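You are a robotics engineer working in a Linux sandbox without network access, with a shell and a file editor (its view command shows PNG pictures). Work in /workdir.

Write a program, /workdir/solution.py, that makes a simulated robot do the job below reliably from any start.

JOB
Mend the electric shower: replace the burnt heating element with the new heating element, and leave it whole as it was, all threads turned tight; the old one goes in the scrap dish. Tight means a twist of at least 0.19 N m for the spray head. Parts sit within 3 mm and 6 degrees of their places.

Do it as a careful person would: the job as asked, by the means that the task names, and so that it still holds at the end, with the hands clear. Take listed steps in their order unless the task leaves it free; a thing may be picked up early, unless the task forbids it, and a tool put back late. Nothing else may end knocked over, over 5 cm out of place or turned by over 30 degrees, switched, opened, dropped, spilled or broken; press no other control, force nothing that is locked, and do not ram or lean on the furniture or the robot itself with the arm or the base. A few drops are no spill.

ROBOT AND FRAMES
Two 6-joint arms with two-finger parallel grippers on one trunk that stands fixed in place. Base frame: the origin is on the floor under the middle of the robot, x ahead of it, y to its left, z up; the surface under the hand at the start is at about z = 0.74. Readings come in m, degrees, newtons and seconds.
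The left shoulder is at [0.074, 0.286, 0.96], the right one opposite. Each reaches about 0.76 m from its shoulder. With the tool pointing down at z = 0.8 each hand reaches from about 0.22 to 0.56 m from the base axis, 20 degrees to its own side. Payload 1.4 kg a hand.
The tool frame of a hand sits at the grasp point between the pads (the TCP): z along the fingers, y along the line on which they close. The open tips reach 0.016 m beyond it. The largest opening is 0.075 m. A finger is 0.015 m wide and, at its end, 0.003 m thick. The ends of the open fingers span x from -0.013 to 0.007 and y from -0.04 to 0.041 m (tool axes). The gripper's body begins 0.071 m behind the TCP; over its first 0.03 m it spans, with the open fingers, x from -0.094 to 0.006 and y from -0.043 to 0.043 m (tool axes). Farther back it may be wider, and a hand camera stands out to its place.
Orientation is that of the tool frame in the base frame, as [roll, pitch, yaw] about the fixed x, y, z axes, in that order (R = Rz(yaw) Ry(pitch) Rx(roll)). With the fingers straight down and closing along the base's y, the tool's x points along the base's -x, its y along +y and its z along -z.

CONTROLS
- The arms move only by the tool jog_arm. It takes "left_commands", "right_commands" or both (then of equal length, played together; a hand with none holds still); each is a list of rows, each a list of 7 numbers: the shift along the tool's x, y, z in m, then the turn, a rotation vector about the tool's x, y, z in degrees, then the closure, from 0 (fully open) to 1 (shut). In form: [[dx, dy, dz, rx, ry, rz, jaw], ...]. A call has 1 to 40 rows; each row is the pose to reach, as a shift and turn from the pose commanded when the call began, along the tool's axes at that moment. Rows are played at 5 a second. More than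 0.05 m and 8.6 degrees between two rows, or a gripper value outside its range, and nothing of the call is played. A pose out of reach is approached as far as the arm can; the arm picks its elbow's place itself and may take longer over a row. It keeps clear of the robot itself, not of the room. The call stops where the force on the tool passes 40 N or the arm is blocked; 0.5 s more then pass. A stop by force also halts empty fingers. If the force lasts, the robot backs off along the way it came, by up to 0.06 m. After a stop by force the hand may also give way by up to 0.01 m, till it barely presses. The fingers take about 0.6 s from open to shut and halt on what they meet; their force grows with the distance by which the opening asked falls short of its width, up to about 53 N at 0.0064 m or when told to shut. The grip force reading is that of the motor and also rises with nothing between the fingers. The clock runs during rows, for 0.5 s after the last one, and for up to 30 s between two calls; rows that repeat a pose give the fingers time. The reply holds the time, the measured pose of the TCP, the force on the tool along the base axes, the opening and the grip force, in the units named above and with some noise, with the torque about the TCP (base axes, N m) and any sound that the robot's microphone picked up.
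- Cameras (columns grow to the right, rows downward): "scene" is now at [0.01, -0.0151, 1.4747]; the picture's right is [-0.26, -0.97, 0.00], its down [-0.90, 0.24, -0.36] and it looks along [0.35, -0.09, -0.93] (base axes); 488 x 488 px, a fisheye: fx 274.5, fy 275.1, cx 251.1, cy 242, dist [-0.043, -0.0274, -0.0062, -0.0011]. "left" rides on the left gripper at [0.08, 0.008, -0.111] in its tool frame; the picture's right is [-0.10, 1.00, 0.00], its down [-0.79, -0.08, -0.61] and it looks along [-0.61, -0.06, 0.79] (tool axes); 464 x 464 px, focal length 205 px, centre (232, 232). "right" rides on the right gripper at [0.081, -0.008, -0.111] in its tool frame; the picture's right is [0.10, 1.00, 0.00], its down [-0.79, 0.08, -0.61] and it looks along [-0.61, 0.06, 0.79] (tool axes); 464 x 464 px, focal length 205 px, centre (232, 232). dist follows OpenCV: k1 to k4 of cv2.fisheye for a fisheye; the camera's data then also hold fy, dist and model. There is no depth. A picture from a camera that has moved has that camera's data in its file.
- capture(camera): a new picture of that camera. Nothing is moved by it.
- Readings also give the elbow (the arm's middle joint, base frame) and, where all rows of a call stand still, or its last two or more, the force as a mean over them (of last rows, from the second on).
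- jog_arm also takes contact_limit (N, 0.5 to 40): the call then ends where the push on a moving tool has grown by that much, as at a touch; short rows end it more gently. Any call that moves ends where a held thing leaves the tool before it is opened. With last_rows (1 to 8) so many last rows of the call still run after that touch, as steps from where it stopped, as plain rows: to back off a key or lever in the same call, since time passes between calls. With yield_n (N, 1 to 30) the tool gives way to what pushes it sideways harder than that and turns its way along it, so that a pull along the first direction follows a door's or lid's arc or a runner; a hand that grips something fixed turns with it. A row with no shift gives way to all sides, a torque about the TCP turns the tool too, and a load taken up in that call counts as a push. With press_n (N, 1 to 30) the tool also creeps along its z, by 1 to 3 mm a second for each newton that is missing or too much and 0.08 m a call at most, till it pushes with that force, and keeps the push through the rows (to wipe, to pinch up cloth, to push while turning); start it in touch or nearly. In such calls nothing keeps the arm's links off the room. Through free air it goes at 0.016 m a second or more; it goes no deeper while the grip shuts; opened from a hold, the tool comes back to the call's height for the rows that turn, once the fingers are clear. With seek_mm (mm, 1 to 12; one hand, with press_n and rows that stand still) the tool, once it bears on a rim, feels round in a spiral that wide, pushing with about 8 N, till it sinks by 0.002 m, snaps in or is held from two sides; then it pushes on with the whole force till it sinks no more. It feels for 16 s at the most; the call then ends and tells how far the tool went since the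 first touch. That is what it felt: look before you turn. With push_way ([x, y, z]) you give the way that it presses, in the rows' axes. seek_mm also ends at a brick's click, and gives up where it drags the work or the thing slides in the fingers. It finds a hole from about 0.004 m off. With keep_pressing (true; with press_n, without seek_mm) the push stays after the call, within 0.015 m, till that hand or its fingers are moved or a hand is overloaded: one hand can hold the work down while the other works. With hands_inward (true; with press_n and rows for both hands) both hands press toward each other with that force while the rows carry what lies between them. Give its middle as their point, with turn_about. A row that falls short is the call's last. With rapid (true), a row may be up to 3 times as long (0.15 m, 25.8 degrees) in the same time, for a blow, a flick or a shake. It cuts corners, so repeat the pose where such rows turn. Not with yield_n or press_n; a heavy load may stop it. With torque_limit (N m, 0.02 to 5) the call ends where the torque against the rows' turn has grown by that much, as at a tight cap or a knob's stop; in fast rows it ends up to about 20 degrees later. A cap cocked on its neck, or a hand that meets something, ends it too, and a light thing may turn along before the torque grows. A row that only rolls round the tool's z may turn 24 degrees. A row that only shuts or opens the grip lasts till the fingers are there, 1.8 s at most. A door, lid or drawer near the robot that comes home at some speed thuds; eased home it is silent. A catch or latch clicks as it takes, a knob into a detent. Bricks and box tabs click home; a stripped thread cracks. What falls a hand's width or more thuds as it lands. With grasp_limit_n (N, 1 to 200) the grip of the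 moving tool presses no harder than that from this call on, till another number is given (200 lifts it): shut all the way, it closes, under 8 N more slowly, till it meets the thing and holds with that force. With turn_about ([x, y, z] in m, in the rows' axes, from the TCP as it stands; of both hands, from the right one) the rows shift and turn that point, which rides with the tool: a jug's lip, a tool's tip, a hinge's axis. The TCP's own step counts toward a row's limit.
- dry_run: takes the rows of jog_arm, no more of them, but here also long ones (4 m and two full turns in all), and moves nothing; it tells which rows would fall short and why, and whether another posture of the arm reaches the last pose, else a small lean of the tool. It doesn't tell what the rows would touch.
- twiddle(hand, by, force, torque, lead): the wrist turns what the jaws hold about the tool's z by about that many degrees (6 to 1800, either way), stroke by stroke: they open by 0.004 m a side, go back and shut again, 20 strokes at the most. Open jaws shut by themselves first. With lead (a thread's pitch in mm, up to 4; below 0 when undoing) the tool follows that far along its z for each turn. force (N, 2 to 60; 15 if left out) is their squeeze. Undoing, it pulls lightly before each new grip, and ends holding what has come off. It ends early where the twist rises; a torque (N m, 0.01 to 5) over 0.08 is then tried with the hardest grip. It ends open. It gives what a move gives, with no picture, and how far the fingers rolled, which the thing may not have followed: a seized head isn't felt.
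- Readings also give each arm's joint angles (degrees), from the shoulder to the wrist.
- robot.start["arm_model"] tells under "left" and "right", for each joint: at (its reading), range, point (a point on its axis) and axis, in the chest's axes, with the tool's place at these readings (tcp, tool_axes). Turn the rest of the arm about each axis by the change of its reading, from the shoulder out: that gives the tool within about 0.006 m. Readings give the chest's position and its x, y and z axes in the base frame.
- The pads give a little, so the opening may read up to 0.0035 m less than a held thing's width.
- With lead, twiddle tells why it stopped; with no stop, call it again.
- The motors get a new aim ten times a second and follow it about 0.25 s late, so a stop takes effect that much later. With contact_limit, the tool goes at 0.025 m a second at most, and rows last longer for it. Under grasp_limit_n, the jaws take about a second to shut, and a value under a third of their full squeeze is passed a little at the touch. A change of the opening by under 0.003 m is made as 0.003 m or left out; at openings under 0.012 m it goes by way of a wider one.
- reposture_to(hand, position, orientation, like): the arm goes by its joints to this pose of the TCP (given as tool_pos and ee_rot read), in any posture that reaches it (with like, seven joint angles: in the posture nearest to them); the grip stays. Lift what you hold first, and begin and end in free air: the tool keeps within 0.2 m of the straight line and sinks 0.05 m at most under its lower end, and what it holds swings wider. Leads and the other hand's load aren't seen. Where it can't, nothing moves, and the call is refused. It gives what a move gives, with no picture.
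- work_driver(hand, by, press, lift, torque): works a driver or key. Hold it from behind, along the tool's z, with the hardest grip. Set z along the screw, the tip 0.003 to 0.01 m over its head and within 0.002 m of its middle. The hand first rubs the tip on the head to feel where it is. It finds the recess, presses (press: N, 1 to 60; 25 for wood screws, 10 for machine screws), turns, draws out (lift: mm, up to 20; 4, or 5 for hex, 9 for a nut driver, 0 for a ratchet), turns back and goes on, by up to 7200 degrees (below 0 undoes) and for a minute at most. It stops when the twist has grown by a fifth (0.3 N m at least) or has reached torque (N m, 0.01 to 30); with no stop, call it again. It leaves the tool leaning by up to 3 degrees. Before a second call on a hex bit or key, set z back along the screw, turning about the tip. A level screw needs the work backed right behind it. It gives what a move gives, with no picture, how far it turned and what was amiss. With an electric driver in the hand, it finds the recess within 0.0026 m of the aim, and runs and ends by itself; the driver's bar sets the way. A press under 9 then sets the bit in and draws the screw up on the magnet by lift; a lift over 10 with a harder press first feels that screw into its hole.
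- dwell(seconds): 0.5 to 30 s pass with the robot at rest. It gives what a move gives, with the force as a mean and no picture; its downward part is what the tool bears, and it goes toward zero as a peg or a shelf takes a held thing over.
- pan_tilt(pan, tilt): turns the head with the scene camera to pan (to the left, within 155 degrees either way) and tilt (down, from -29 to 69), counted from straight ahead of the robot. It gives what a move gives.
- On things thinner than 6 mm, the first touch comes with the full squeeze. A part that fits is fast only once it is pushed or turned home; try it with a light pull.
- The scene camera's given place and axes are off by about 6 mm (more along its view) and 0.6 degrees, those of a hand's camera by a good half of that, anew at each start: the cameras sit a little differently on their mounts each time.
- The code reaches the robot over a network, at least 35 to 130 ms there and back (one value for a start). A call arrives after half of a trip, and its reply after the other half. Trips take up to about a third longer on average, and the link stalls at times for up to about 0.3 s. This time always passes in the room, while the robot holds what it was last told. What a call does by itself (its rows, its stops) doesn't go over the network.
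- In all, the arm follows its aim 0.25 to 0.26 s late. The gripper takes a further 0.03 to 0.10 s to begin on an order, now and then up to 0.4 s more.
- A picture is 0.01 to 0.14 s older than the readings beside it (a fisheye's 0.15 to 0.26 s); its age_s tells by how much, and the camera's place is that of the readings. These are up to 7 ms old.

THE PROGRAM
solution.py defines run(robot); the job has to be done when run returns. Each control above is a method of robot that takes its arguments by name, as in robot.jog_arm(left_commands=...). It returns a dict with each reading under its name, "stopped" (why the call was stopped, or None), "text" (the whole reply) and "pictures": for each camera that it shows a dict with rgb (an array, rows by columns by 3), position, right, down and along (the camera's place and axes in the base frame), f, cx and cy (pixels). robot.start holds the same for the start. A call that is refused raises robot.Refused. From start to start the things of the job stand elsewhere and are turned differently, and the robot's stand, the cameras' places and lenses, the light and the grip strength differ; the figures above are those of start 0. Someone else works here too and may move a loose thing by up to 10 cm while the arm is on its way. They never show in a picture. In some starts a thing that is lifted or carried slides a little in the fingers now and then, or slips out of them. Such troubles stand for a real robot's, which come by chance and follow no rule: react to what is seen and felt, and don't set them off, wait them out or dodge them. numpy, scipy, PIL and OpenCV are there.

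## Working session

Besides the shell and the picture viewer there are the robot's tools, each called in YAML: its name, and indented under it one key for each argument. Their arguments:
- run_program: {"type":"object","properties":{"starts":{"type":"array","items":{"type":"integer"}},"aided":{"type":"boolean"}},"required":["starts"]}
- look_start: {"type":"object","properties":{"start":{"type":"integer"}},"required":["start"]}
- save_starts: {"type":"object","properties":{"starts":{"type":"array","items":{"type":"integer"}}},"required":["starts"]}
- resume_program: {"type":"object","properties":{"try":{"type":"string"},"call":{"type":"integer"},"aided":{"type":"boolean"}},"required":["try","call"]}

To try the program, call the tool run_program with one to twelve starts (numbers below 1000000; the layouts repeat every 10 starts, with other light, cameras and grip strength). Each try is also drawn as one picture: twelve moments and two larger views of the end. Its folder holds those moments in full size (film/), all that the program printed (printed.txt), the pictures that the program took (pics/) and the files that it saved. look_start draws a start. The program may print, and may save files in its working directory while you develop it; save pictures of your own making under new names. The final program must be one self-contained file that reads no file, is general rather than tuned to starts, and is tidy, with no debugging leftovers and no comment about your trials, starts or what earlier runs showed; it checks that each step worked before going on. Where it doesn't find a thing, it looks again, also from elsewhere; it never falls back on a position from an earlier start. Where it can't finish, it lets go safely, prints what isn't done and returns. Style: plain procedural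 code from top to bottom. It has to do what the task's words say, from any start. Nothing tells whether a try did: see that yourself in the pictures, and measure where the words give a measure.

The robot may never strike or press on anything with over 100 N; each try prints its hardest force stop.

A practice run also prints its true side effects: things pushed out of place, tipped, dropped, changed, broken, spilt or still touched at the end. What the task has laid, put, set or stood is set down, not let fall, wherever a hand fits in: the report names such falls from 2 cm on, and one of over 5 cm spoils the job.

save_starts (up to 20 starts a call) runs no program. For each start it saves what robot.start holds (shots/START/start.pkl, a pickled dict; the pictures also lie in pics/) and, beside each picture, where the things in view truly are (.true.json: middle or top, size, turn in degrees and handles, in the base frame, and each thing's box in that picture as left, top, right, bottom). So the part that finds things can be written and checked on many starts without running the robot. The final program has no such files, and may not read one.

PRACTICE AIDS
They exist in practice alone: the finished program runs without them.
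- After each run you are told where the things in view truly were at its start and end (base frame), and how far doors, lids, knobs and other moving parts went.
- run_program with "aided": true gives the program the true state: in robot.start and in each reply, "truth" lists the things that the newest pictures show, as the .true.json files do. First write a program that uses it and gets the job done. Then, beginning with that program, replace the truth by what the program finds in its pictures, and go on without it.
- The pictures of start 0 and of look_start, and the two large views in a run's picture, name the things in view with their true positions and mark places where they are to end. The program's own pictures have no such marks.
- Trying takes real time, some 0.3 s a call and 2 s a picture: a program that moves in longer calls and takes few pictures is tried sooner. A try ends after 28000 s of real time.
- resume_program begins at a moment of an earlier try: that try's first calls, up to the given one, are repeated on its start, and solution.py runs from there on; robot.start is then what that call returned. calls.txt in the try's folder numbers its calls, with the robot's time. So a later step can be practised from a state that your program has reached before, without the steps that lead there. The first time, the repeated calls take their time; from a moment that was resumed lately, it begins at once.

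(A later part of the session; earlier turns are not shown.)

```bash
cd /workdir && wc -l src/*.py && cat src/a_base.py && ls runs | head -50
```

```text
  321 src/a_base.py
  335 src/b_vision.py
  277 src/c_find.py
  324 src/d_handle.py
   79 src/dbg.py
  531 src/e_job.py
 1867 total
"""Mend the electric shower: open it, change the heating element and close it again.

Things are found by fitting their outlines, drawn as solids of revolution, to the pictures.
Poses are 4 x 4 matrices in the base frame. Drawings are in mm, everything else is in m.
A step that does not work out raises RuntimeError and is then tried again.
"""
from functools import partial

import cv2
import numpy as np
from scipy.optimize import least_squares
from scipy.spatial.transform import Rotation

TABLE_Z = 0.74
UP = np.array([0.0, 0.0, 1.0])
JOB = {}   # the robot and what is known of the things on the table
ARMS = {}  # state of each arm


# ---------------------------------------------------------------- poses

def pose(place=(0, 0, 0), axes=np.eye(3)):
    T = np.eye(4)
    T[:3, :3], T[:3, 3] = axes, place
    return T


def turn(order, angles):
    return pose(axes=Rotation.from_euler(order, angles, degrees=True).as_matrix())


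def inverse(T):
    return np.linalg.inv(T)


def apply(T, points):
    return np.asarray(points) @ T[:3, :3].T + T[:3, 3]


def raised(T, height):
    return pose(UP * height) @ T


def gap(A, B):
    """Shift and rotation vector that lead from pose A to pose B."""
    return np.r_[B[:3, 3] - A[:3, 3], cv2.Rodrigues(B[:3, :3] @ A[:3, :3].T)[0].ravel()]


def nudged(T, change):
    return pose(T[:3, 3] + change[:3], cv2.Rodrigues(np.array(change[3:], float))[0] @ T[:3, :3])


def length(vector):
    return float(np.linalg.norm(vector))


def unit(vectors):
    return vectors / (np.linalg.norm(vectors, axis=-1, keepdims=True) + 1e-12)


def bearing(vector):
    return float(np.degrees(np.arctan2(vector[1], vector[0])))


def wrapped(angle, period=360):
    return (angle + period / 2) % period - period / 2


def upright(place, yaw=0.0):
    return pose(place) @ turn('z', yaw)


def heading_of(T):
    """Direction toward which a tool leans, or would lean."""
    return bearing(T[:3, 1]) - 90


def tilt(T):
    return float(np.degrees(np.arccos(np.clip(T[2, 2], -1, 1))))


def require(condition, trouble):
    if not condition:
        raise RuntimeError(trouble)


# ---------------------------------------------------------------- arms

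JOINTS = [0, 1, 3, 4, 5, 6]
STIFFNESS = np.array([80, 80, 80, 10, 10, 10.0])  # N m per radian
PAD = np.array([-0.0025, 0.0, 0.010])             # middle of the finger pads in the tool frame
OPEN = 0.075
ROWS = 30                                         # in one call
OTHER = {'left': 'right', 'right': 'left'}
REST = {'left': (0.25, 0.34, 0.97), 'right': (0.25, -0.38, 0.97)}
MOUNT = {'left': pose((0.080, 0.008, -0.111)) @ turn('xyz', (-37.76, 0, 95.59)),
         'right': pose((0.081, -0.008, -0.111)) @ turn('xyz', (-37.76, 0, 84.41))}


def pointing(place, yaw, lean=0.0):
    """Tool pose with the pads at a place and the fingers down, leaning toward the yaw."""
    return pose(place) @ turn('yz', (180 - lean, yaw)) @ pose(-PAD)


def set_up(robot):
    start = robot.start
    chest = pose(start['chest position'], np.array(start['chest axes']).T)
    JOB.clear()
    JOB.update(robot=robot, heard='')
    for hand in OTHER:
        model = start['arm_model'][hand]
        axis, point, at, limits = (np.array(model[key], float)[JOINTS] for key in ('axis', 'point', 'at', 'range'))
        axes = Rotation.from_matrix(np.array(model['tool_axes']).T).as_matrix()
        ARMS[hand] = dict(axis=unit(axis @ chest[:3, :3].T), point=apply(chest, point), at=np.radians(at),
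                          limits=np.radians(limits), tool=chest @ pose(model['tcp'], axes),
                          offset=np.zeros(6), mount=MOUNT[hand], jaw=0.0, part=None, held=None, stopped=False)
    take_readings(start)
    for hand in OTHER:
        aim_where_it_is(hand)


def forward(hand, angles):
    """Tool pose and Jacobian for these joint angles."""
    arm, T, axes, points = ARMS[hand], np.eye(4), [], []
    for axis, point, angle in zip(arm['axis'], arm['point'], angles - arm['at']):
        axes.append(T[:3, :3] @ axis)
        points.append(apply(T, point))
        R = cv2.Rodrigues(axis * angle)[0]
        T = T @ pose(point - R @ point, R)
    T = T @ arm['tool']
    return T, np.hstack([np.cross(axes, T[:3, 3] - np.array(points)), axes]).T


def solve(hand, goal, angles, margin=-10):
    """Joint angles for a tool pose, a margin away from the stops, and whether they reach it."""
    arm = ARMS[hand]
    low, high = (arm['limits'] + arm['offset'][:, None] + np.radians([margin, -margin])).T
    low[2] = max(low[2], np.radians(2 + 2 * margin))
    weight = np.array([1, 1, 1, 0.2, 0.2, 0.2])
    for _ in range(40):
        T, J = forward(hand, angles)
        miss, J = gap(T, goal) * weight, J * weight[:, None]
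        if length(miss) < 2e-5:
            break
        change = np.linalg.solve(J.T @ J + 1e-5 * np.eye(6), J.T @ miss)
        angles = np.clip(angles + change / max(1, length(change) / 0.4), low, high)
    return angles, length(miss) < 5e-4


def posture(hand, goal, margin):
    start = np.radians([facing(hand, goal[:3, 3]), 10, 100, 50, 90, 0]) + ARMS[hand]['offset']
    return solve(hand, goal, start, margin)


def reachable(hand, *goals, margin=6):
    return all(posture(hand, goal, margin)[1] for goal in goals)


def feasible(hand, *goals, margin=6):
    """Whether the arm reaches these poses and also keeps clear of the robot itself there."""
    if not reachable(hand, *goals, margin=margin):
        return False
    poses = [forward(hand, posture(hand, goal, margin)[0] - ARMS[hand]['offset'])[0] for goal in goals]
    verdict = JOB['robot'].dry_run(**rows(hand, [between(hand, ARMS[hand]['sent'], poses[0], 0.5)] + poses))['text']
    return 'short' not in verdict or 'short: row 1 (' in verdict


def facing(hand, place):
    """Direction in which the arm stretches to get to a place."""
    return bearing(place[:2] - ARMS[hand]['point'][0][:2])


def take_readings(reply):
    for hand, arm in ARMS.items():
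        read = pose(reply[hand + '_tool_pos']) @ turn('xyz', reply[hand + '_ee_rot'])
        arm['angles'] = solve(hand, read, np.radians(reply[hand + '_joint angles'])[JOINTS])[0]
        arm['width'] = reply[hand + '_width']
    JOB['reply'] = reply
    JOB['heard'] += ' '.join(line for line in reply['text'].splitlines() if line.startswith('heard'))


def tool(hand):
    """Where the tool truly is: the joint readings corrected by their measured offsets."""
    return forward(hand, ARMS[hand]['angles'] + ARMS[hand]['offset'])[0]


def aim_where_it_is(hand):
    arm = ARMS[hand]
    arm.update(sent=forward(hand, arm['angles'])[0], aim=tool(hand), push=np.zeros(3))


def between(hand, A, B, share):
    """A pose on the way from A to B, on which the wrist rolls through its middle and not against its stops."""
    first, last = (facing(hand, T[:3, 3]) + wrapped(heading_of(T) - facing(hand, T[:3, 3])) for T in (A, B))
    roll = np.r_[np.zeros(5), np.radians(last - first)]
    return nudged(nudged(A, share * gap(A, nudged(B, -roll))), share * roll)


def in_steps(hand, poses, step, swing, least=0.0):
    """Stations from the first pose through the others, at most a step and a swing apart."""
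    stations = []
    for A, B in zip(poses, poses[1:]):
        change = 2 * gap(A, between(hand, A, B, 0.5))
        count = int(least + max(length(change[:3]) / step, np.degrees(length(change[3:])) / swing)) + 1
        stations += [between(hand, A, B, (k + 1) / count) for k in range(count)]
    return stations


def path(hand, *goals, push=(0, 0, 0), step=0.03, swing=6.0):
    """Motor poses from the present aim through the goals, while the soft joints build up a push."""
    arm = ARMS[hand]
    stations = in_steps(hand, (arm['aim'],) + goals, step, swing, length(push - arm['push']) / 3 / len(goals))
    angles, poses = arm['angles'] + arm['offset'], [arm['sent']]
    for station, force in zip(stations, np.linspace(arm['push'], push, len(stations) + 1)[1:]):
        angles, reached = solve(hand, station, angles, 2)
        poses.append(forward(hand, angles - arm['offset'] + force @ forward(hand, angles)[1][:3] / STIFFNESS)[0])
    require(reached, f'a place is out of reach of the {hand} hand')
    arm.update(aim=goals[-1], push=np.array(push, float))
    return in_steps(hand, poses, 0.048, 8.2)


def rows(hand, poses):
    changes = [gap(np.eye(4), inverse(ARMS[hand]['sent']) @ T) for T in poses]
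    return {hand + '_commands': [np.r_[x[:3], np.degrees(x[3:]), ARMS[hand]['jaw']].tolist() for x in changes]}


def attempt(paths, **options):
    """Run the paths of one or both hands; returns why they were stopped, if they were."""
    count = max(len(poses) for poses in paths.values())
    for first in range(0, count, ROWS):
        pieces = {hand: (poses + poses[-1:] * count)[first:min(first + ROWS, count)] for hand, poses in paths.items()}
        commands = {key: value for hand in paths for key, value in rows(hand, pieces[hand]).items()}
        take_readings(JOB['robot'].jog_arm(**commands, **options))
        stopped = JOB['reply']['stopped'] or ('out of reach' if 'out of reach' in JOB['reply']['text'] else None)
        for hand in paths:
            ARMS[hand]['sent'] = pieces[hand][-1]
            if stopped:
                aim_where_it_is(hand)
                ARMS[hand]['stopped'] = True
        if stopped:
            return stopped
    return None


def play(paths):
    stopped = attempt(paths)
    require(not stopped, f'a move was stopped: {stopped}')


def move(hand, *goals, **how):
    play({hand: path(hand, *goals, **how)})


def jaws(hand, opening):
    ARMS[hand]['jaw'] = float(np.clip(1 - opening / OPEN, 0, 1))
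    play({hand: [ARMS[hand]['sent']]})


def grip(hand, width, name):
    jaws(hand, 0)
    require(max(0.001, width - 0.006) < ARMS[hand]['width'] < width + 0.003, f'the fingers missed the {name}')
    ARMS[hand]['gripped'] = ARMS[hand]['width']


def still_grips(hand):
    arm = ARMS[hand]
    return arm['width'] > 0.001 and abs(arm['width'] - arm['gripped']) < 0.006


def within_reach(hand, T, margin=3):
    """The pose itself or, where the arm does not get there, the nearest one toward its shoulder."""
    back = apply(turn('z', facing(hand, T[:3, 3])), (-0.01, 0, 0))
    return next((pose(back * k) @ T for k in range(25) if reachable(hand, pose(back * k) @ T, margin=margin)), T)


def travel(hand, goal, height):
    """Go to a pose by way of a safe height."""
    stations = [within_reach(hand, raised(T, height - T[2, 3]))
                for T in (ARMS[hand]['aim'], goal) if T[2, 3] < height - 0.002]
    move(hand, *stations, goal, step=0.035)


def lift(hand, height):
    """Raise the hand, and move it ahead as well where the arm would meet the robot's body."""
    goals = [within_reach(hand, pose((ahead, 0, height)) @ ARMS[hand]['aim']) for ahead in (0, 0.03, 0.06, 0.09)]
    move(hand, next((goal for goal in goals if feasible(hand, goal, margin=3)), goals[0]), step=0.015)


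def relax(*hands):
    """Take all push and twist out of the arms by aiming them where they are."""
    for hand in hands:
        ARMS[hand].update(aim=within_reach(hand, raised(tool(hand), 0.002)), push=np.zeros(3))
    attempt({hand: path(hand, ARMS[hand]['aim']) for hand in hands})


def renew_aim(hand):
    """After a stop the commanded pose is known only roughly: command it anew as a whole."""
    if not ARMS[hand]['stopped']:
        return
    sent, ARMS[hand]['stopped'] = ARMS[hand]['sent'], False
    angles = Rotation.from_matrix(sent[:3, :3]).as_euler('xyz', degrees=True)
    take_readings(JOB['robot'].reposture_to(hand=hand, position=sent[:3, 3].tolist(), orientation=angles.tolist(),
                                            like=list(JOB['reply'][hand + '_joint angles'])))


def settle(hand, goal, tolerance=0.001, way=UP):
    """Come to a pose along a way, aiming off until friction leaves the tool on that line."""
    aim = goal
    for _ in range(5):
        move(hand, pose(way * 0.008) @ aim, aim, step=0.02)
        miss = gap(tool(hand), goal)
        if length(np.cross(miss[:3], way)) < tolerance:
            return nudged(aim, 0.5 * miss) @ inverse(goal)
        aim = nudged(aim, 0.8 * miss)
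    return aim @ inverse(goal)


def rest(*hands):
    for hand in hands:
        if length(ARMS[hand]['aim'][:3, 3] - REST[hand]) > 0.03:
            travel(hand, pointing(REST[hand], 0), 0.9)
040_start5
041_start5
042_start999
043_start10
043_start11
043_start12
043_start13
043_start14
043_start15
043_start16
043_start17
043_start18
043_start19
044_start15
045_start14
046_start14
047_start14
048_start14
051_start31
051_start40
051_start41
051_start42
051_start43
051_start44
051_start45
051_start46
051_start47
051_start48
051_start49
051_start51
052_start47
052_start52
052_start53
052_start54
052_start55
052_start56
052_start57
052_start58
052_start59
052_start60
052_start61
052_start62
054_start52
054_start53
054_start54
054_start55
054_start56
054_start58
055_start52
055_start54
```

```bash
cd /workdir && cat src/b_vision.py
```

```text
# ---------------------------------------------------------------- drawings of the things

# Colours are logarithms against the table: brightness, red over blue, green over the two.
MIX = np.array([[1 / 3, 1 / 3, 1 / 3], [1, 0, -1], [-0.5, 1, -0.5]], np.float32)
WOOD, WHITE, WALL, SHADE = (0, 0, 0), (0.44, -0.25, 0), (0.08, -0.22, 0), (-0.18, -0.22, 0)
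GREY, SLATE, BLUE, NAVY = (0, -0.3, 0), (-0.6, -0.3, 0), (-0.08, -1.03, 0), (-0.5, -0.6, 0)
ORANGE, RUST, COIL = (-0.15, 0.78, -0.12), (-0.7, 1.0, -0.12), (-0.45, 0, 0)
BLACK, BRASS, ROOM = (-1.2, -0.15, 0), (-0.1, 0.9, 0.3), (np.nan, -0.22, 0)  # the room may be light or dark


def lathe(start, *steps, at=np.eye(4), outlined=True):
    """Solid of revolution from a start (radius, height) by steps (radius, height, colour)."""
    profile = np.array([start] + [step[:2] for step in steps], float) / 1000
    profile[:, 1] += 1e-6 * np.arange(len(profile))
    return dict(profile=profile, colours=np.array([step[2] for step in steps], float), at=at, outlined=outlined)


def placed(shape, T):
    return [dict(solid, at=T @ solid['at']) for solid in shape]


def element_shape(top, side, coil):
    return [lathe((0, 7), (12.2, 7, side), (12.2, 14, side), (11.5, 14, side), (11.5, 35.6, coil),
                  (12.2, 35.6, side), (12.2, 49, side), (0, 49, top))]


PIN_PLACES = [pose((x, 0, 0)) for x in (-0.006, 0.006)]
PIPE_HEIGHT, PIPE_WIDTH = 0.0276, 0.026
PIPE = lathe((13, 54), (13, 102.5, WALL), (14.4, 102.5, WALL), (14.4, 114.6, WALL), (8, 114.6, SHADE), (0, 114.6, BLACK),
             at=pose(UP * PIPE_HEIGHT) @ turn('y', 90))
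BODY = [lathe((46, 0), (53.6, 13.4, WOOD), (56, 44, WALL), (53.3, 44, WALL), (53.3, 60, WALL), (49.5, 60, WHITE),
              (49.5, 24.8, SHADE), (19.5, 24.8, SHADE), (19.5, 31.1, SLATE), (17.1, 31.1, WALL), (17.1, 24.8, SLATE),
              (0, 24.8, SLATE)),
        PIPE, lathe((10.5, 25), (10.5, 32.8, BRASS), (0, 32.8, BRASS), outlined=False)]
BODY += [lathe((2.3, 33), (0, 33, BLACK), at=at) for at in PIN_PLACES]

# seat: height of the part's foot in the shower; entry: how much higher it rests when it misses the seat;
# grip: height on the part where the pads hold it; width: its width there; lean: that of the fingers on it;
# lies: slant and height of its middle for each way in which it may lie on the table.
HEAD = dict(name='spray head', radius=0.058, height=0.072, colour=WHITE,
            seat=0.046, entry=0.014, grip=0.0625, width=0.058, lean=0,
            lies=[(35, 0.062), (60, 0.068), (90, 0.058), (136, 0.046), (180, 0.036)],
            shape=[lathe((0, 50), (24, 50, SLATE), (52, 42, SHADE), (54, 0, SHADE), (58, 0, WALL), (58.1, 17, WALL),
                         (54.9, 46.8, WALL), (29.1, 52.8, WHITE), (29.1, 70, SHADE), (0, 72, WHITE))])
BAFFLE = dict(name='baffle plate', radius=0.040, height=0.025, colour=GREY,
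              seat=0.075, entry=0.005, grip=0.020, width=0.022, lean=10, lies=[],
              shape=[lathe((0, 6), (40, 6, SLATE), (40, 9, GREY), (10.9, 9.4, GREY), (10.9, 25, SLATE), (0, 25, GREY))])
CHAMBER = dict(name='heating chamber', radius=0.025, height=0.056, colour=BLUE,
               seat=0.025, entry=0.0043, grip=0.042, width=0.049, lean=10, lies=[(90, 0.025)],
               shape=[lathe((0, 0), (24, 0, NAVY), (24, 53, NAVY), (25, 53, NAVY), (25, 56, NAVY), (0, 56, BLUE))])
BURNT = dict(name='burnt element', radius=0.0122, height=0.049, colour=BLACK,
             seat=0.026, entry=0.0055, grip=0.0425, width=0.0245, lean=10, lies=[(90, 0.0122)],
             shape=element_shape(BLACK, BLACK, BLACK))
NEW = dict(BURNT, name='new element', colour=ORANGE, shape=element_shape(ORANGE, RUST, COIL))


def shower_shape():
    """The shower with the parts that are in it now."""
    return BODY + [solid for part in JOB['fitted']
                   for solid in placed(part['shape'], pose(UP * (part['seat'] + JOB['loose'] * (part is HEAD))))]


def finger_lines(side, width):
    """Outer edge, tip and inner edge of one finger as the hand's camera sees them, in the tool frame."""
    outer = [(5.7, 3.3, 13), (5.8, 6.9, -9), (5.8, 14.4, -28), (5.9, 22, -46)]
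    lines = outer, [(3.7, 0.8, 18.3), (3.7, 1.6, 18.3)], [(-34.2, 0, -25), (-10.6, 0, 10)]
    return [(np.array(line) / 1000 + (0, width / 2, 0)) * (1, side, 1) for line in lines]


# ---------------------------------------------------------------- pictures

SIZE = 464
PIXELS = np.stack(np.meshgrid(np.arange(SIZE), np.arange(SIZE)), axis=-1).astype(float)


def project(cam, points):
    X = (points - cam['at'][:3, 3]) @ cam['at'][:3, :3]
    return X[..., :2] / np.maximum(X[..., 2:], 1e-3) * cam['f'] + cam['centre']


def rays(cam, pixels):
    ahead = np.ones(pixels.shape[:-1] + (1,))
    return unit(np.concatenate([(pixels - cam['centre']) / cam['f'], ahead], axis=-1) @ cam['at'][:3, :3].T)


def at_height(cam, pixels, z):
    eye, ways = cam['at'][:3, 3], rays(cam, pixels)
    return eye + ways * (z - eye[2]) / np.minimum(ways[..., 2:], -1e-3)


def sample(image, pixels):
    flat = pixels.reshape(-1, 2).astype(np.float32)
    grid = np.vstack([flat, np.zeros((-len(flat) % 1024, 2), np.float32)]).reshape(-1, 1024, 2)
    values = cv2.remap(image, grid, None, cv2.INTER_LINEAR, borderMode=cv2.BORDER_REPLICATE)
    return values.reshape((-1,) + image.shape[2:])[:len(flat)].reshape(pixels.shape[:-1] + image.shape[2:])


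def camera(name, at=None):
    picture = JOB['robot'].capture(camera=name)['pictures'][name]
    if at is None:
        axes = np.array([picture['right'], picture['down'], picture['along']]).T
        at = pose(picture['position'], Rotation.from_matrix(axes).as_matrix())
    return dict(at=at, any_light=False, f=picture['f'], centre=np.array([picture['cx'], picture['cy']]) - 0.5, data=picture,
                image=cv2.GaussianBlur(picture['rgb'].astype(np.float32), (0, 0), 0.6) + 12,
                hidden=np.zeros((SIZE, SIZE), np.uint8))


def look(hand):
    """Picture of a hand's camera, with the fingers of both hands marked as hiding things."""
    cam = camera(hand, tool(hand) @ ARMS[hand]['mount'])
    for owner, arm in ARMS.items():
        cam['any_light'] |= arm['part'] is HEAD and tilt(tool(owner) @ arm['held']) > 20
        for side in (1, -1) if owner == hand or arm['part'] is None else ():
            y = arm['width'] / 2
            root = np.array([(x, y + out, -0.07) for x in (0.006, -0.045) for out in (0, 0.025)]) * (1, side, 1)
            outer, tip, inner = finger_lines(side, arm['width'])
            for corners in ((outer[:2], tip, inner), (outer[1:], inner[:1], root)):
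                points = apply(tool(owner), np.vstack(corners))
                if apply(inverse(cam['at']), points)[:, 2].min() > 0.01:
                    cv2.fillConvexPoly(cam['hidden'], cv2.convexHull(project(cam, points).round().astype(np.int32)), 1)
    cam['hidden'][int(project(cam, apply(tool(hand), (-0.094, 0, -0.071)))[1]):] = 1
    cam['hidden'] = cv2.dilate(cam['hidden'], np.ones((3, 3)))
    return cam


def overview():
    """Scene picture redrawn as if its camera looked straight down."""
    fisheye = camera('scene')
    data, (cx, cy) = fisheye['data'], fisheye['centre']
    cam = dict(fisheye, at=pose(fisheye['at'][:3, 3]) @ turn('xz', (180, -90)), f=320.0, centre=np.array([232.0, 420.0]))
    ways = rays(cam, PIXELS) @ fisheye['at'][:3, :3]
    lens = np.array([[data['f'], 0, cx], [0, data['fy'], cy], [0, 0, 1]])
    distortion = np.array(data['dist'], float)
    pixels = cv2.fisheye.projectPoints(ways.reshape(-1, 1, 3), np.zeros(3), np.zeros(3), lens, distortion)[0]
    cam['image'] = sample(fisheye['image'], pixels.reshape(SIZE, SIZE, 2))
    return with_colours(cam)


def with_colours(cam):
    ground, colours = at_height(cam, PIXELS, TABLE_Z), np.log(cam['image']) @ MIX.T
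    table = (np.abs(ground[..., 0] - 0.45) < 0.28) & (np.abs(ground[..., 1] + 0.04) < 0.56) & (cam['hidden'] == 0)
    return dict(cam, table=table, colours=colours - np.median(colours[table], axis=0))


# ---------------------------------------------------------------- fitting outlines

def cast(shape, eye, ways):
    """Distance and colour of what each ray from the eye meets first."""
    depth = np.full(len(ways), np.inf)
    colour = np.where(ways[:, 2:] < (TABLE_Z - eye[2]) / np.hypot(0.55, TABLE_Z - eye[2]), WOOD, ROOM)
    for solid in shape:
        start, v = apply(inverse(solid['at']), eye), ways @ solid['at'][:3, :3]
        (r0, z0), (r1, z1) = solid['profile'][:-1].T[:, :, None], solid['profile'][1:].T[:, :, None]
        slope, ahead = (r1 - r0) / (z1 - z0), -(v @ start)
        o = start + ahead[:, None] * v
        radius, growth = r0 + slope * (o[:, 2] - z0), slope * v[:, 2]
        a = v[:, 0] ** 2 + v[:, 1] ** 2 - growth ** 2
        b = o[:, 0] * v[:, 0] + o[:, 1] * v[:, 1] - radius * growth
        c = o[:, 0] ** 2 + o[:, 1] ** 2 - radius ** 2
        with np.errstate(invalid='ignore', divide='ignore'):
            for sign in (-1, 1):
                t = (-b + sign * np.sqrt(b * b - a * c)) / a
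                z = o[:, 2] + t * v[:, 2]
                t = np.where(((z - z0) * (z - z1) <= 0) & (t + ahead > 0), t + ahead, np.inf)
                nearer = t.min(axis=0) < depth
                depth[nearer], colour[nearer] = t.min(axis=0)[nearer], solid['colours'][t.argmin(axis=0)[nearer]]
    return depth, colour


def contour(solid, eye, spacing=0.003):
    """Points and directions along a solid's rims and along its sides as seen from the eye."""
    e, profile, points, ways = apply(inverse(solid['at']), eye), solid['profile'], [], []
    for r, z in profile[profile[:, 0] > 0]:
        a = np.linspace(0, 2 * np.pi, int(2 * np.pi * np.sqrt(r * 0.05) / spacing) + 1, endpoint=False)
        points.append(np.c_[r * np.cos(a), r * np.sin(a), z + 0 * a])
        ways.append(np.c_[-np.sin(a), np.cos(a), 0 * a])
    for (r0, z0), (r1, z1) in zip(profile, profile[1:]):
        cosine = (r0 + (r1 - r0) / (z1 - z0) * (e[2] - z0)) / (np.hypot(e[0], e[1]) + 1e-9)
        if abs(z1 - z0) > 0.001 and abs(cosine) < 0.99:
            count = int(np.hypot(r1 - r0, z1 - z0) / (0.5 * spacing)) + 1
            for a in np.arctan2(e[1], e[0]) + np.arccos(cosine) * np.array([1, -1]):
                foot, top = (np.array([r * np.cos(a), r * np.sin(a), z]) for r, z in ((r0, z0), (r1, z1)))
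                points.append(np.linspace(foot, top, 2 * count + 1)[1::2])
                ways.append(np.tile(top - foot, (count, 1)))
    return apply(solid['at'], np.vstack(points)), np.vstack(ways) @ solid['at'][:3, :3].T


def across(cam, points, ways):
    pixels = project(cam, points)
    return pixels, unit(project(cam, points + 1e-4 * unit(ways)) - pixels)[:, ::-1] * (-1, 1)


def outline(cam, shape, behind=(), all_of_it=False):
    """Visible outline of a shape: points, pixels, normals and the colour step to expect across it."""
    eye, scene = cam['at'][:3, 3], list(shape) + list(behind)
    points, ways = (np.vstack(x) for x in zip(*(contour(solid, eye) for solid in shape if solid['outlined'])))
    pixels, normals = across(cam, points, ways)
    beside = [rays(cam, pixels + side * normals) for side in (-0.7, 0.7)]
    depth, colour = (np.split(x, 3) for x in cast(scene, eye, np.vstack(beside + [unit(points - eye)])))
    steps = np.nan_to_num(colour[1] - colour[0])
    if cam['any_light']:
        steps[(np.abs(np.minimum(depth[1], 9) - np.minimum(depth[0], 9)) > 0.01) & (steps[:, 0] == 0), 0] = 0.3
    seen = (np.linalg.norm(steps, axis=1) > 0.1) & ((pixels > 3) & (pixels < SIZE - 4)).all(axis=1)
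    seen &= depth[2] > np.linalg.norm(points - eye, axis=1) - 0.002
    if not all_of_it:
        seen &= sample(cam['hidden'], pixels) == 0
    return points[seen], pixels[seen], normals[seen], unit(steps)[seen]


def agreement(cam, match):
    """Where the light may come from any side, an edge counts whichever of its sides is the brighter."""
    return np.abs(match) if cam['any_light'] else match


def find_edges(cam, edges, reach, faint):
    """How far from each outline pixel the picture has the expected step, how surely, and how that moves with the point."""
    points, pixels, normals, steps = edges
    s = np.arange(-np.ceil(2.2 * reach) - 1.5, np.ceil(2.2 * reach) + 1.6, 0.5)
    line, along = pixels[:, None] + s[:, None] * normals[:, None], (normals[:, ::-1] * (1, -1))[:, None]
    values = sample(cam['image'], np.stack([line - along, line, line + along])).mean(axis=0)
    change = (values[:, 2:] - values[:, :-2]) / values.mean(axis=1, keepdims=True) @ MIX.T
    match = agreement(cam, (change * steps[:, None]).sum(axis=2))
    a, b, c = match[:, :-2], match[:, 1:-1], match[:, 2:]
    offsets = s[2:-2] + np.clip(0.25 * (a - c) / np.minimum(a - 2 * b + c, -1e-9), -0.5, 0.5)
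    peaks = (b > a) & (b >= c) & (b > 0)
    weights = peaks * b ** 2 / (b ** 2 + faint ** 2) * np.exp(-0.5 * (offsets / reach) ** 2)
    best = np.arange(len(pixels)), weights.argmax(axis=1)
    X = apply(inverse(cam['at']), points)
    slopes = np.c_[normals, -(normals * X[:, :2]).sum(axis=1) / X[:, 2]] * cam['f'] / X[:, 2:]
    return offsets[best], weights[best], slopes @ cam['at'][:3, :3].T


def align(views, guess, spread, reaches=(4, 3, 3, 2, 2, 1.5, 1, 1), faint=0.04):
    """Pose at which the edges that views(pose) expects lie on those of the pictures, and the share of them found.

    spread tells how far the guess may be off: along x, y, z in mm, then about x, y, z in degrees.
    """
    T, prior = guess, 1 / np.r_[np.array(spread[:3]) / 1000, np.radians(spread[3:])] ** 2
    for reach in reaches:
        pairs = views(T)
        points = np.vstack([edges[0] for _, edges in pairs])
        if len(points) < 15:
            return T, 0.0
        offsets, weights, slopes = (np.concatenate(x) for x in zip(*(find_edges(*pair, reach, faint) for pair in pairs)))
        J, change = np.c_[slopes, np.cross(points - T[:3, 3], slopes)], np.zeros(6)
        for _ in range(4):
            w = weights / (reach ** 2 + ((offsets - J @ change) / 0.6) ** 2)
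            change = np.linalg.solve(J.T * w @ J + np.diag(prior), J.T @ (w * offsets) + prior * gap(T, guess))
        T = nudged(T, change)
    return T, float(weights.mean())


def fit(cam, shape, guess, spread, behind=(), **how):
    return align(lambda T: [(cam, outline(cam, placed(shape, T), behind))], guess, spread, **how)


def best_of(*fits):
    return max(fits, key=lambda result: result[1])


def search(cam, shape, guesses, spread, behind=(), window=20, scales=(1.0,)):
    """Slide the outline over the picture around each guess and fit it at the best places."""
    if 'gradient' not in cam:
        small = cv2.pyrDown(np.log(cam['image']) @ MIX.T)
        gradient = np.dstack([cv2.Sobel(small, cv2.CV_32F, 1, 0), cv2.Sobel(small, cv2.CV_32F, 0, 1)]) / 8
        gradient /= np.sqrt((gradient ** 2).sum(axis=2, keepdims=True) + 0.05 ** 2)
        cam['gradient'] = np.pad(gradient * (1 - cam['hidden'][::2, ::2, None]), ((60, 60), (60, 60), (0, 0)))
    eye, found = cam['at'][:3, 3], []
    for guess in guesses:
        for scale in scales:
            place = eye + (guess[:3, 3] - eye) * scale
            _, pixels, normals, steps = outline(cam, placed(shape, pose(place, guess[:3, :3])), behind, all_of_it=True)
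            votes = np.zeros((2 * window + 1,) * 2, np.float32)
            edges = np.c_[steps * normals[:, :1], steps * normals[:, 1:]].astype(np.float32)
            for (u, v), edge in zip(np.round(pixels / 2).astype(int) + 60, edges):
                votes += agreement(cam, cam['gradient'][v - window:v + window + 1, u - window:u + window + 1] @ edge)
            peaks = np.argwhere(votes == cv2.dilate(votes, np.ones((5, 5))))
            for v, u in peaks[np.argsort(-votes[tuple(peaks.T)])[:3]]:
                way = rays(cam, project(cam, place) + 2 * (np.array([u, v]) - window))
                weighted = way / np.square(spread[:3])
                moved = eye + way * (weighted @ (place - eye)) / (weighted @ way)
                found.append((votes[v, u] / (len(pixels) + 20), pose(moved, guess[:3, :3])))
    found.sort(key=lambda entry: -entry[0])
    starts = guesses[:1] + [T for _, T in found[:4 + len(guesses) // 3]]
    return best_of(*(fit(cam, shape, T, spread, behind) for T in starts))


# ---------------------------------------------------------------- calibration

def calibrate_camera(hand):
    """Find how the camera sits on its mount from where it sees the hand's own fingers."""
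    shots = []
    for opening in (0.025, OPEN):
        jaws(hand, opening)
        shots.append((camera(hand, MOUNT[hand]), ARMS[hand]['width']))

    def finger_edges(cam, width, T):
        points, ways = [], []
        for side in (1, -1):
            for line, count in zip(finger_lines(side, width), (14, 4, 25)):
                for a, b in zip(line, line[1:]):
                    points.append(np.linspace(a, b, 2 * count + 1)[1::2])
                    ways.append(np.tile((a - b) * side, (count, 1)))
        points = apply(T, np.vstack(points))
        return (points, *across(cam, points, np.vstack(ways)), np.tile([1.0, 0, 0], (len(points), 1)))

    T, share = align(lambda T: [(cam, finger_edges(cam, width, T)) for cam, width in shots], np.eye(4),
                     (3, 3, 3, 0.25, 0.25, 0.25), reaches=(10, 10, 8, 6, 4, 3, 2, 1.5, 1, 1), faint=0.15)
    require(share > 0.4, f'the {hand} camera does not see its fingers clearly')
    ARMS[hand]['mount'] = inverse(T) @ MOUNT[hand]


def set_offsets(hand, offsets):
    arm = ARMS[hand]
    arm.update(offset=offsets, aim=forward(hand, solve(hand, arm['sent'], arm['angles'])[0] + offsets)[0])


def calibrate_joints(hand, views, shower, doubt):
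    """Joint offsets under which all views (joint angles, shower in the tool frame) show one upright shower."""
    yaw, noise = bearing(shower[:3, 0]), np.r_[[0.0015] * 3, np.radians([0.5, 0.5, 1.0])]

    def standing(x):
        return upright(np.r_[shower[:2, 3] + x[6:8], TABLE_Z], yaw + x[8])

    def misses(x):
        seen = [gap(standing(x), forward(hand, angles + x[:6])[0] @ relative) / noise for angles, relative in views]
        return np.concatenate(seen + [x[:6] / np.radians(3), x[6:8] / doubt, x[8:] / (500 * doubt)])

    x = least_squares(misses, np.zeros(9), x_scale=[0.05] * 6 + [0.01, 0.01, 3]).x
    say('   residual', np.abs(misses(x)[:-9]).max(), np.abs(misses(x)[-9:]).max())
    require(np.abs(misses(x)).max() < 8, 'the views of the shower do not agree')
    set_offsets(hand, x[:6])
    return standing(x)
```

```bash
cd /workdir && cat src/c_find.py
```

```text
# ---------------------------------------------------------------- finding things

FOUND = 0.45                             # share of an outline that has to be found in the picture
SURE = 0.60                              # the same for a search to end at once
STILL_THERE = 0.40                       # the same for a thing that is where it was expected
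ANYWHERE = (30, 30, 20, 5, 5, 10)        # doubts about a pose, in mm and degrees
ON_TABLE = (20, 20, 5, 1, 1, 10)
SHOWER_DOUBT = (15, 15, 4, 3, 3, 8)
ASKEW = (15, 15, 6, 12, 12, 10)
IN_FINGERS = (3, 3, 2, 3, 3, 0.1)


def red_area(cam):
    colours = cv2.GaussianBlur(cam['colours'], (0, 0), 1.5)
    return cv2.morphologyEx(((colours[..., 2] < -0.17) & (colours[..., 1] > 0.15)).astype(np.uint8),
                            cv2.MORPH_OPEN, np.ones((11, 11))) > 0


def spots_like(cam, part, z, count=3):
    """Places in the overview that have the part's colour and size, the likeliest first."""
    alike = np.exp(-(((cam['colours'] - part['colour']) / (0.5, 0.1 + 0.5 * abs(part['colour'][1]), 0.2)) ** 2).sum(axis=2))
    alike *= cv2.dilate(red_area(cam).astype(np.uint8), np.ones((9, 9))) == 0
    blur = 0.6 * part['radius'] * cam['f'] / (cam['at'][2, 3] - z)
    score = (cv2.GaussianBlur(alike, (0, 0), blur) - cv2.GaussianBlur(alike, (0, 0), 2.5 * blur)) * cam['table']
    peaks = np.argwhere((score == cv2.dilate(score, np.ones((25, 25)))) & (score > 0.04))
    peaks = peaks[np.argsort(-score[tuple(peaks.T)])[:count]]
    return [at_height(cam, PIXELS[v, u], z) for v, u in peaks]


def survey(*hands):
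    """Move hands out of the way and note from above what stands on the table."""
    rest(*hands)
    cam = overview()
    warm = cv2.morphologyEx((cam['colours'][..., 1] > 0.13).astype(np.uint8), cv2.MORPH_OPEN, np.ones((2, 2))) > 0
    JOB['clutter'] = at_height(cam, PIXELS[warm & cam['table']], TABLE_Z + 0.01)[:, :2]
    see_dish(cam)
    return cam


def look_across(hand):
    """Picture of the whole table from a hand's camera, for what is not to be seen from above."""
    x, y, z = REST[hand]
    travel(hand, within_reach(hand, pointing((x + 0.12, 0.2 * y, z), 0)), z)
    cam = with_colours(look(hand))
    rest(hand)
    return cam


def spot_shower(cam):
    """Pose of the shower in a picture of the table, or None: first its round body, then the way its pipe points."""
    shape, eye = [solid for solid in shower_shape() if solid is not PIPE], cam['at'][:3, 3]
    spots = [(spot, 8) for spot in spots_like(cam, HEAD, TABLE_Z + 0.07) if HEAD in JOB['fitted']]
    spots += [(JOB['shower'][:3, 3], 30)] if 'shower' in JOB else []
    fits = [search(cam, shape, [upright(np.r_[spot[:2], TABLE_Z])], (20, 20, 3, 0.3, 0.3, 0.1), window=window)
            for spot, window in spots]
    T, share = best_of((None, 0), *fits)
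    if share < 0.27:
        return None

    def whiteness(yaw, sides):
        points = apply(upright(T[:3, 3], yaw), [(x, y, 0.03) for x in (0.07, 0.085, 0.1, 0.11) for y in sides])
        hidden = np.isfinite(cast(placed(shape, T), eye, unit(points - eye))[0])
        unlike = np.abs(sample(cam['colours'], project(cam, points))[:, 1] - WHITE[1])
        return np.where(hidden, 0.08, np.clip(0.25 - unlike, 0, 0.2)).mean()

    way = max(range(0, 360, 3), key=lambda yaw: 2 * whiteness(yaw, (-0.01, 0, 0.01)) - whiteness(yaw, (-0.028, 0.028)))
    return upright(T[:3, 3], way)


def seek_shower():
    """Look for the shower from above and, failing that, from either side."""
    T = spot_shower(survey('left', 'right'))
    for hand in ('right', 'left'):
        if T is None:
            T = spot_shower(look_across(hand))
    require(T is not None, 'the shower is not to be seen')
    JOB.update(shower=T, lost=False)


def see_shower(hand, cam=None):
    """Measure the shower's pose anew with a hand's camera; where the fit is poor, search more widely from there."""
    cam, shape = cam or look(hand), shower_shape()
    behind = [solid for owner, arm in ARMS.items() if arm['part'] and arm['part'] not in JOB['fitted']
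              for solid in placed(arm['part']['shape'], tool(owner) @ arm['held'])]
    T, share = search(cam, shape, [JOB['shower'] @ turn('z', yaw) for yaw in (0, -6, 6)], SHOWER_DOUBT, behind, window=14)
    if share < SURE:
        guesses = [upright(np.r_[T[:2, 3], JOB['shower'][2, 3]], bearing(T[:3, 0]) + yaw) for yaw in (0, -10, 10)]
        wider = search(cam, shape, guesses, (20, 20, 10, 3, 3, 8), behind, window=24, scales=(0.9, 1.0, 1.1))
        T, share = best_of((T, share), wider)
    JOB['lost'] = share < (STILL_THERE if length(gap(JOB['shower'], T)[:3]) < 0.015 else FOUND)
    require(not JOB['lost'], f'the {hand} hand does not see the shower where it was')
    JOB['shower'] = T
    return T


def see_held(hand, part, cam=None, behind=()):
    """Check that the part is still between the fingers and measure how it sits there.

    It may have swung about the pads. Poses in which it would be seen end on are left out, as they fit too easily.
    """
    arm, cam = ARMS[hand], cam or look(hand)
    require(still_grips(hand), f'the {part["name"]} has slipped out of the fingers')
    T, share = search(cam, part['shape'], [tool(hand) @ arm['held']], IN_FINGERS, behind, window=6)
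    if share < SURE:
        sight = unit(tool(hand)[:3, 3] - cam['at'][:3, 3])
        swung = [tool(hand) @ pose(PAD) @ turn('y', angle) @ pose(-PAD) @ arm['held'] for angle in range(-60, 61, 12)]
        other, more = search(cam, part['shape'], [way for way in swung if abs(way[:3, 2] @ sight) < 0.92],
                             (5, 5, 5, 6, 6, 3), behind, window=10)
        T, share = (other, more) if more > share + 0.12 else (T, share)
    require(share > STILL_THERE, f'the {part["name"]} is not to be seen between the fingers')
    arm['held'] = inverse(tool(hand)) @ T
    return T


def free_spot(near, radius, suits, avoid=()):
    """The place closest to a wanted one that has room around it and suits the arms."""
    grid = np.array([(x, y) for x in np.arange(-0.3, 0.3, 0.01) for y in np.arange(-0.3, 0.3, 0.01)]) + near[:2]
    grid = grid[(grid[:, 0] > 0.17 + radius) & (grid[:, 0] < 0.62) & (np.abs(grid[:, 1]) < 0.46)]
    room = np.full(len(grid), 1.0)
    for centre, size in [(point, 0) for point in JOB['clutter'][::3]] + list(avoid):
        room = np.minimum(room, np.linalg.norm(grid - centre[:2], axis=1) - size)
    cost = np.linalg.norm(grid - near[:2], axis=1) + 20 * np.maximum(0, radius - room)
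    for spot in grid[np.argsort(cost)[:600]]:
        if suits(np.r_[spot, TABLE_Z]):
            return np.r_[spot, TABLE_Z]
    raise RuntimeError('there is no free place within reach')


def looks_like(cam, part, T, behind):
    """Whether the picture has the part's colours, lit or in any shade, where the part would show."""
    eye, spread = cam['at'][:3, 3], np.linspace(-0.7, 0.7, 5) * part['radius']
    points = apply(T, [(x, y, z) for x in spread for y in spread for z in np.linspace(0.3, 0.9, 4) * part['height']])
    depth, shaded = cast(placed(part['shape'], T), eye, unit(points - eye))
    shown = depth < cast(behind, eye, unit(points - eye))[0]
    seen = sample(with_colours(cam)['colours'], project(cam, points))
    alike = np.any([((colour - seen < (np.inf, hue, 0.2)) & (seen - colour < (0.45, hue, 0.2))).all(axis=1)
                    for colour, hue in ((shaded, 0.3), (part['colour'], 0.5))], axis=0)
    return (alike & shown).sum() > 0.4 * shown.sum() and (shown.mean() > 0.7 or part is not HEAD)


def ends_mixed_up(cam, T):
    """Whether the chamber is truly the other way round than in this pose: its open end has a dark middle."""
    eye, ring = apply(inverse(T), cam['at'][:3, 3]), np.array([turn('z', yaw)[:3, 0] for yaw in range(0, 360, 15)])
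    end = UP * CHAMBER['height'] * (eye[2] > CHAMBER['height'] / 2)
    middle, rim = (np.median(sample(cam['image'][..., 2], project(cam, apply(T, end + radius * ring))))
                   for radius in (0.008, 0.0222))
    say('   ends', middle, rim, unit(eye - end)[2])
    return unit(eye - end)[2] * (1 if end[2] else -1) > 0.3 and (rim > 1.45 * middle) == (end[2] > 0)


def middle_of(part, T):
    return apply(T, UP * part['height'] / 2)


def on_shower(part, T):
    return length(middle_of(part, T)[:2] - JOB['shower'][:2, 3]) < 0.06 and middle_of(part, T)[2] > TABLE_Z + 0.03


def can_roll(part):
    return part['radius'] < part['height'] / 2


def see_loose(cam, part, guesses, window=12):
    """Pose of a loose part near one of the guesses and the share of its outline that shows, or None and zero.

    Further searches start from the best result so far.
    """
    def improved(found, others, scales):
        again = search(cam, part['shape'], [found[0]] + others, doubt, behind, window=8, scales=scales)
        return best_of(found, again)

    propped = on_shower(part, guesses[0]) or (part is HEAD and tilt(guesses[-1]) > 5)
    doubt, behind = (ASKEW, placed(shower_shape(), JOB['shower'])) if propped else (ON_TABLE, [])
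    cam = dict(cam, any_light=propped and part is HEAD)
    found = search(cam, part['shape'], guesses, doubt, behind, window=window)
    shift = (middle_of(part, found[0]) - middle_of(part, guesses[0])) * (1, 1, 0)
    found = improved(found, [pose(shift) @ T for T in guesses], (1.0, 0.92, 1.08))
    T, share = improved(found, [], (0.94, 1.06))
    near = length(middle_of(part, T) - middle_of(part, guesses[0])) < 0.08
    if near and share > (SURE if part is BURNT else FOUND) and looks_like(cam, part, T, behind):
        return T, share
    return None, 0


def slanting(part, middle, slant, yaw):
    return pose(middle) @ turn('yz', (slant, yaw)) @ pose(-UP * part['height'] / 2)


def flipped(part):
    return pose(UP * part['height']) @ turn('y', 180)


def ways_to_rest(part, place):
    """Poses in which a part may stand or lie with its middle over a place."""
    place = np.r_[place[:2], TABLE_Z]
    lying = [slanting(part, place + UP * height, slant, yaw)
             for slant, height in part['lies'] for yaw in range(0, 360, 20 if slant < 180 else 360)]
    return [upright(place + UP * (0.007 if part is NEW else 0))] + lying


def ways_to_lean(part):
    """Poses in which a part that has fallen onto the shower may have come to rest there."""
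    middle = apply(JOB['shower'], UP * (part['seat'] + part['height'] / 2))
    slides = ((25, 10, 0), (55, 15, 0), (85, 0, 10)) if can_roll(part) else ((18, 12, 0), (35, 28, 3), (50, 30, 12))
    leaning = [slanting(part, apply(upright(middle, yaw), (out / 1000, 0, -down / 1000)), slant, yaw)
               for slant, out, down in slides for yaw in range(0, 360, 30)]
    return [slanting(part, middle + UP * part['entry'], 0, 0)] + leaning


def nearer_hand(place):
    return 'left' if place[1] > 0.03 else 'right'


def look_down_at(hand, spot, height=0.135):
    """Bring a hand's camera over a place on the table and take a picture."""
    rest(OTHER[hand])
    jaws(hand, OPEN)
    stands = [within_reach(hand, pointing(np.r_[spot[:2], TABLE_Z + height], facing(hand, spot) + swing, lean))
              for swing, lean in ((0, 15), (0, -10), (40, 15), (-40, 15), (75, 15), (-75, 15))]
    travel(hand, next((T for T in stands if feasible(hand, raised(T, 0.03), T, margin=3)), stands[0]), HIGH)
    return look(hand)


def see_near(cam, part, spot):
    """Pose of a part that stands or lies near a place, or None; it is sought where the picture has its colour."""
    alike = [place for place in spots_like(with_colours(cam), part, TABLE_Z + 0.025) if length((place - spot)[:2]) < 0.1]
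    by_shower, found = length(spot[:2] - JOB['shower'][:2, 3]) < 0.11, (None, 0)
    for guesses in [ways_to_rest(part, place) for place in alike[:2] + [spot]] + [ways_to_lean(part)] * by_shower:
        if found[1] < SURE or part is HEAD:
            found = best_of(found, see_loose(cam, part, guesses, window=22))
    T = found[0]
    return T @ flipped(part) if part is CHAMBER and T is not None and tilt(T) < 40 and ends_mixed_up(cam, T) else T


def look_on_shower(part, hand):
    """Pose of a part that has fallen onto the shower, or None."""
    cam = look_down_at(hand, JOB['shower'][:3, 3], 0.16)
    if part is not HEAD:
        T, share = search(cam, shower_shape(), [JOB['shower']], SHOWER_DOUBT, window=14)
        JOB['shower'] = T if share > FOUND else JOB['shower']
    return see_loose(cam, part, ways_to_lean(part), window=22)[0]


def locate(part):
    """Pose of a loose part: each place that has its colour from above is looked at from close by."""
    spots = spots_like(survey('left', 'right'), part, TABLE_Z + 0.025, count=8)
    others = [(JOB['shower'], 0.06)] + [(T, 0.03) for T in JOB['places'].values()]
    spots = [spot for spot in spots if spot[0] < 0.68 and all(length(spot[:2] - T[:2, 3]) > size for T, size in others)]
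    last = JOB['last seen'].get(part['name'])
    fell_there = last is not None and length(last[:2] - JOB['shower'][:2, 3]) < 0.06
    if last is not None:
        far = [spot for spot in spots if length(spot[:2] - last[:2]) > 0.25]
        near = [spot for spot in spots if length(spot[:2] - last[:2]) <= 0.25]
        spots = near[:2] + [last] * (not fell_there) + far[:2] + near[2:]
    looks = [lambda spot=spot: see_near(look_down_at(nearer_hand(spot), spot), part, spot) for spot in spots[:5]]
    looks.insert(0 if fell_there else len(looks), partial(look_on_shower, part, 'right'))
    for look_there in looks + [partial(look_on_shower, part, 'left')]:
        T = look_there()
        if T is not None:
            return T
    raise RuntimeError(f'the {part["name"]} is not to be found')


def see_dish(cam):
    """Note the middle of the dish, where both its foot and its rim look red; tells whether all of it was seen."""
    grid = np.stack(np.meshgrid(np.arange(0.15, 0.75, 0.003), np.arange(-0.5, 0.55, 0.003), [TABLE_Z]), axis=-1)[:, :, 0]
    red = np.pad(red_area(cam)[1:-1, 1:-1], 1).astype(np.uint8)
    inside = sample(red, project(cam, grid + UP * 0.003)) & sample(red, project(cam, grid + UP * 0.022))
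    count, labels, sizes, _ = cv2.connectedComponentsWithStats(inside)
    if count < 2 or sizes[1:, cv2.CC_STAT_AREA].max() < 400:
        return False
    middle, sides, _ = cv2.minAreaRect(grid[labels == 1 + sizes[1:, cv2.CC_STAT_AREA].argmax()][:, :2].astype(np.float32))
    JOB['dish'] = np.r_[middle, TABLE_Z + 0.004]
    say('   dish', JOB['dish'] * 1000, np.array(sides) * 1000)
    return min(sides) > 0.075 and max(sides) > 0.105
```

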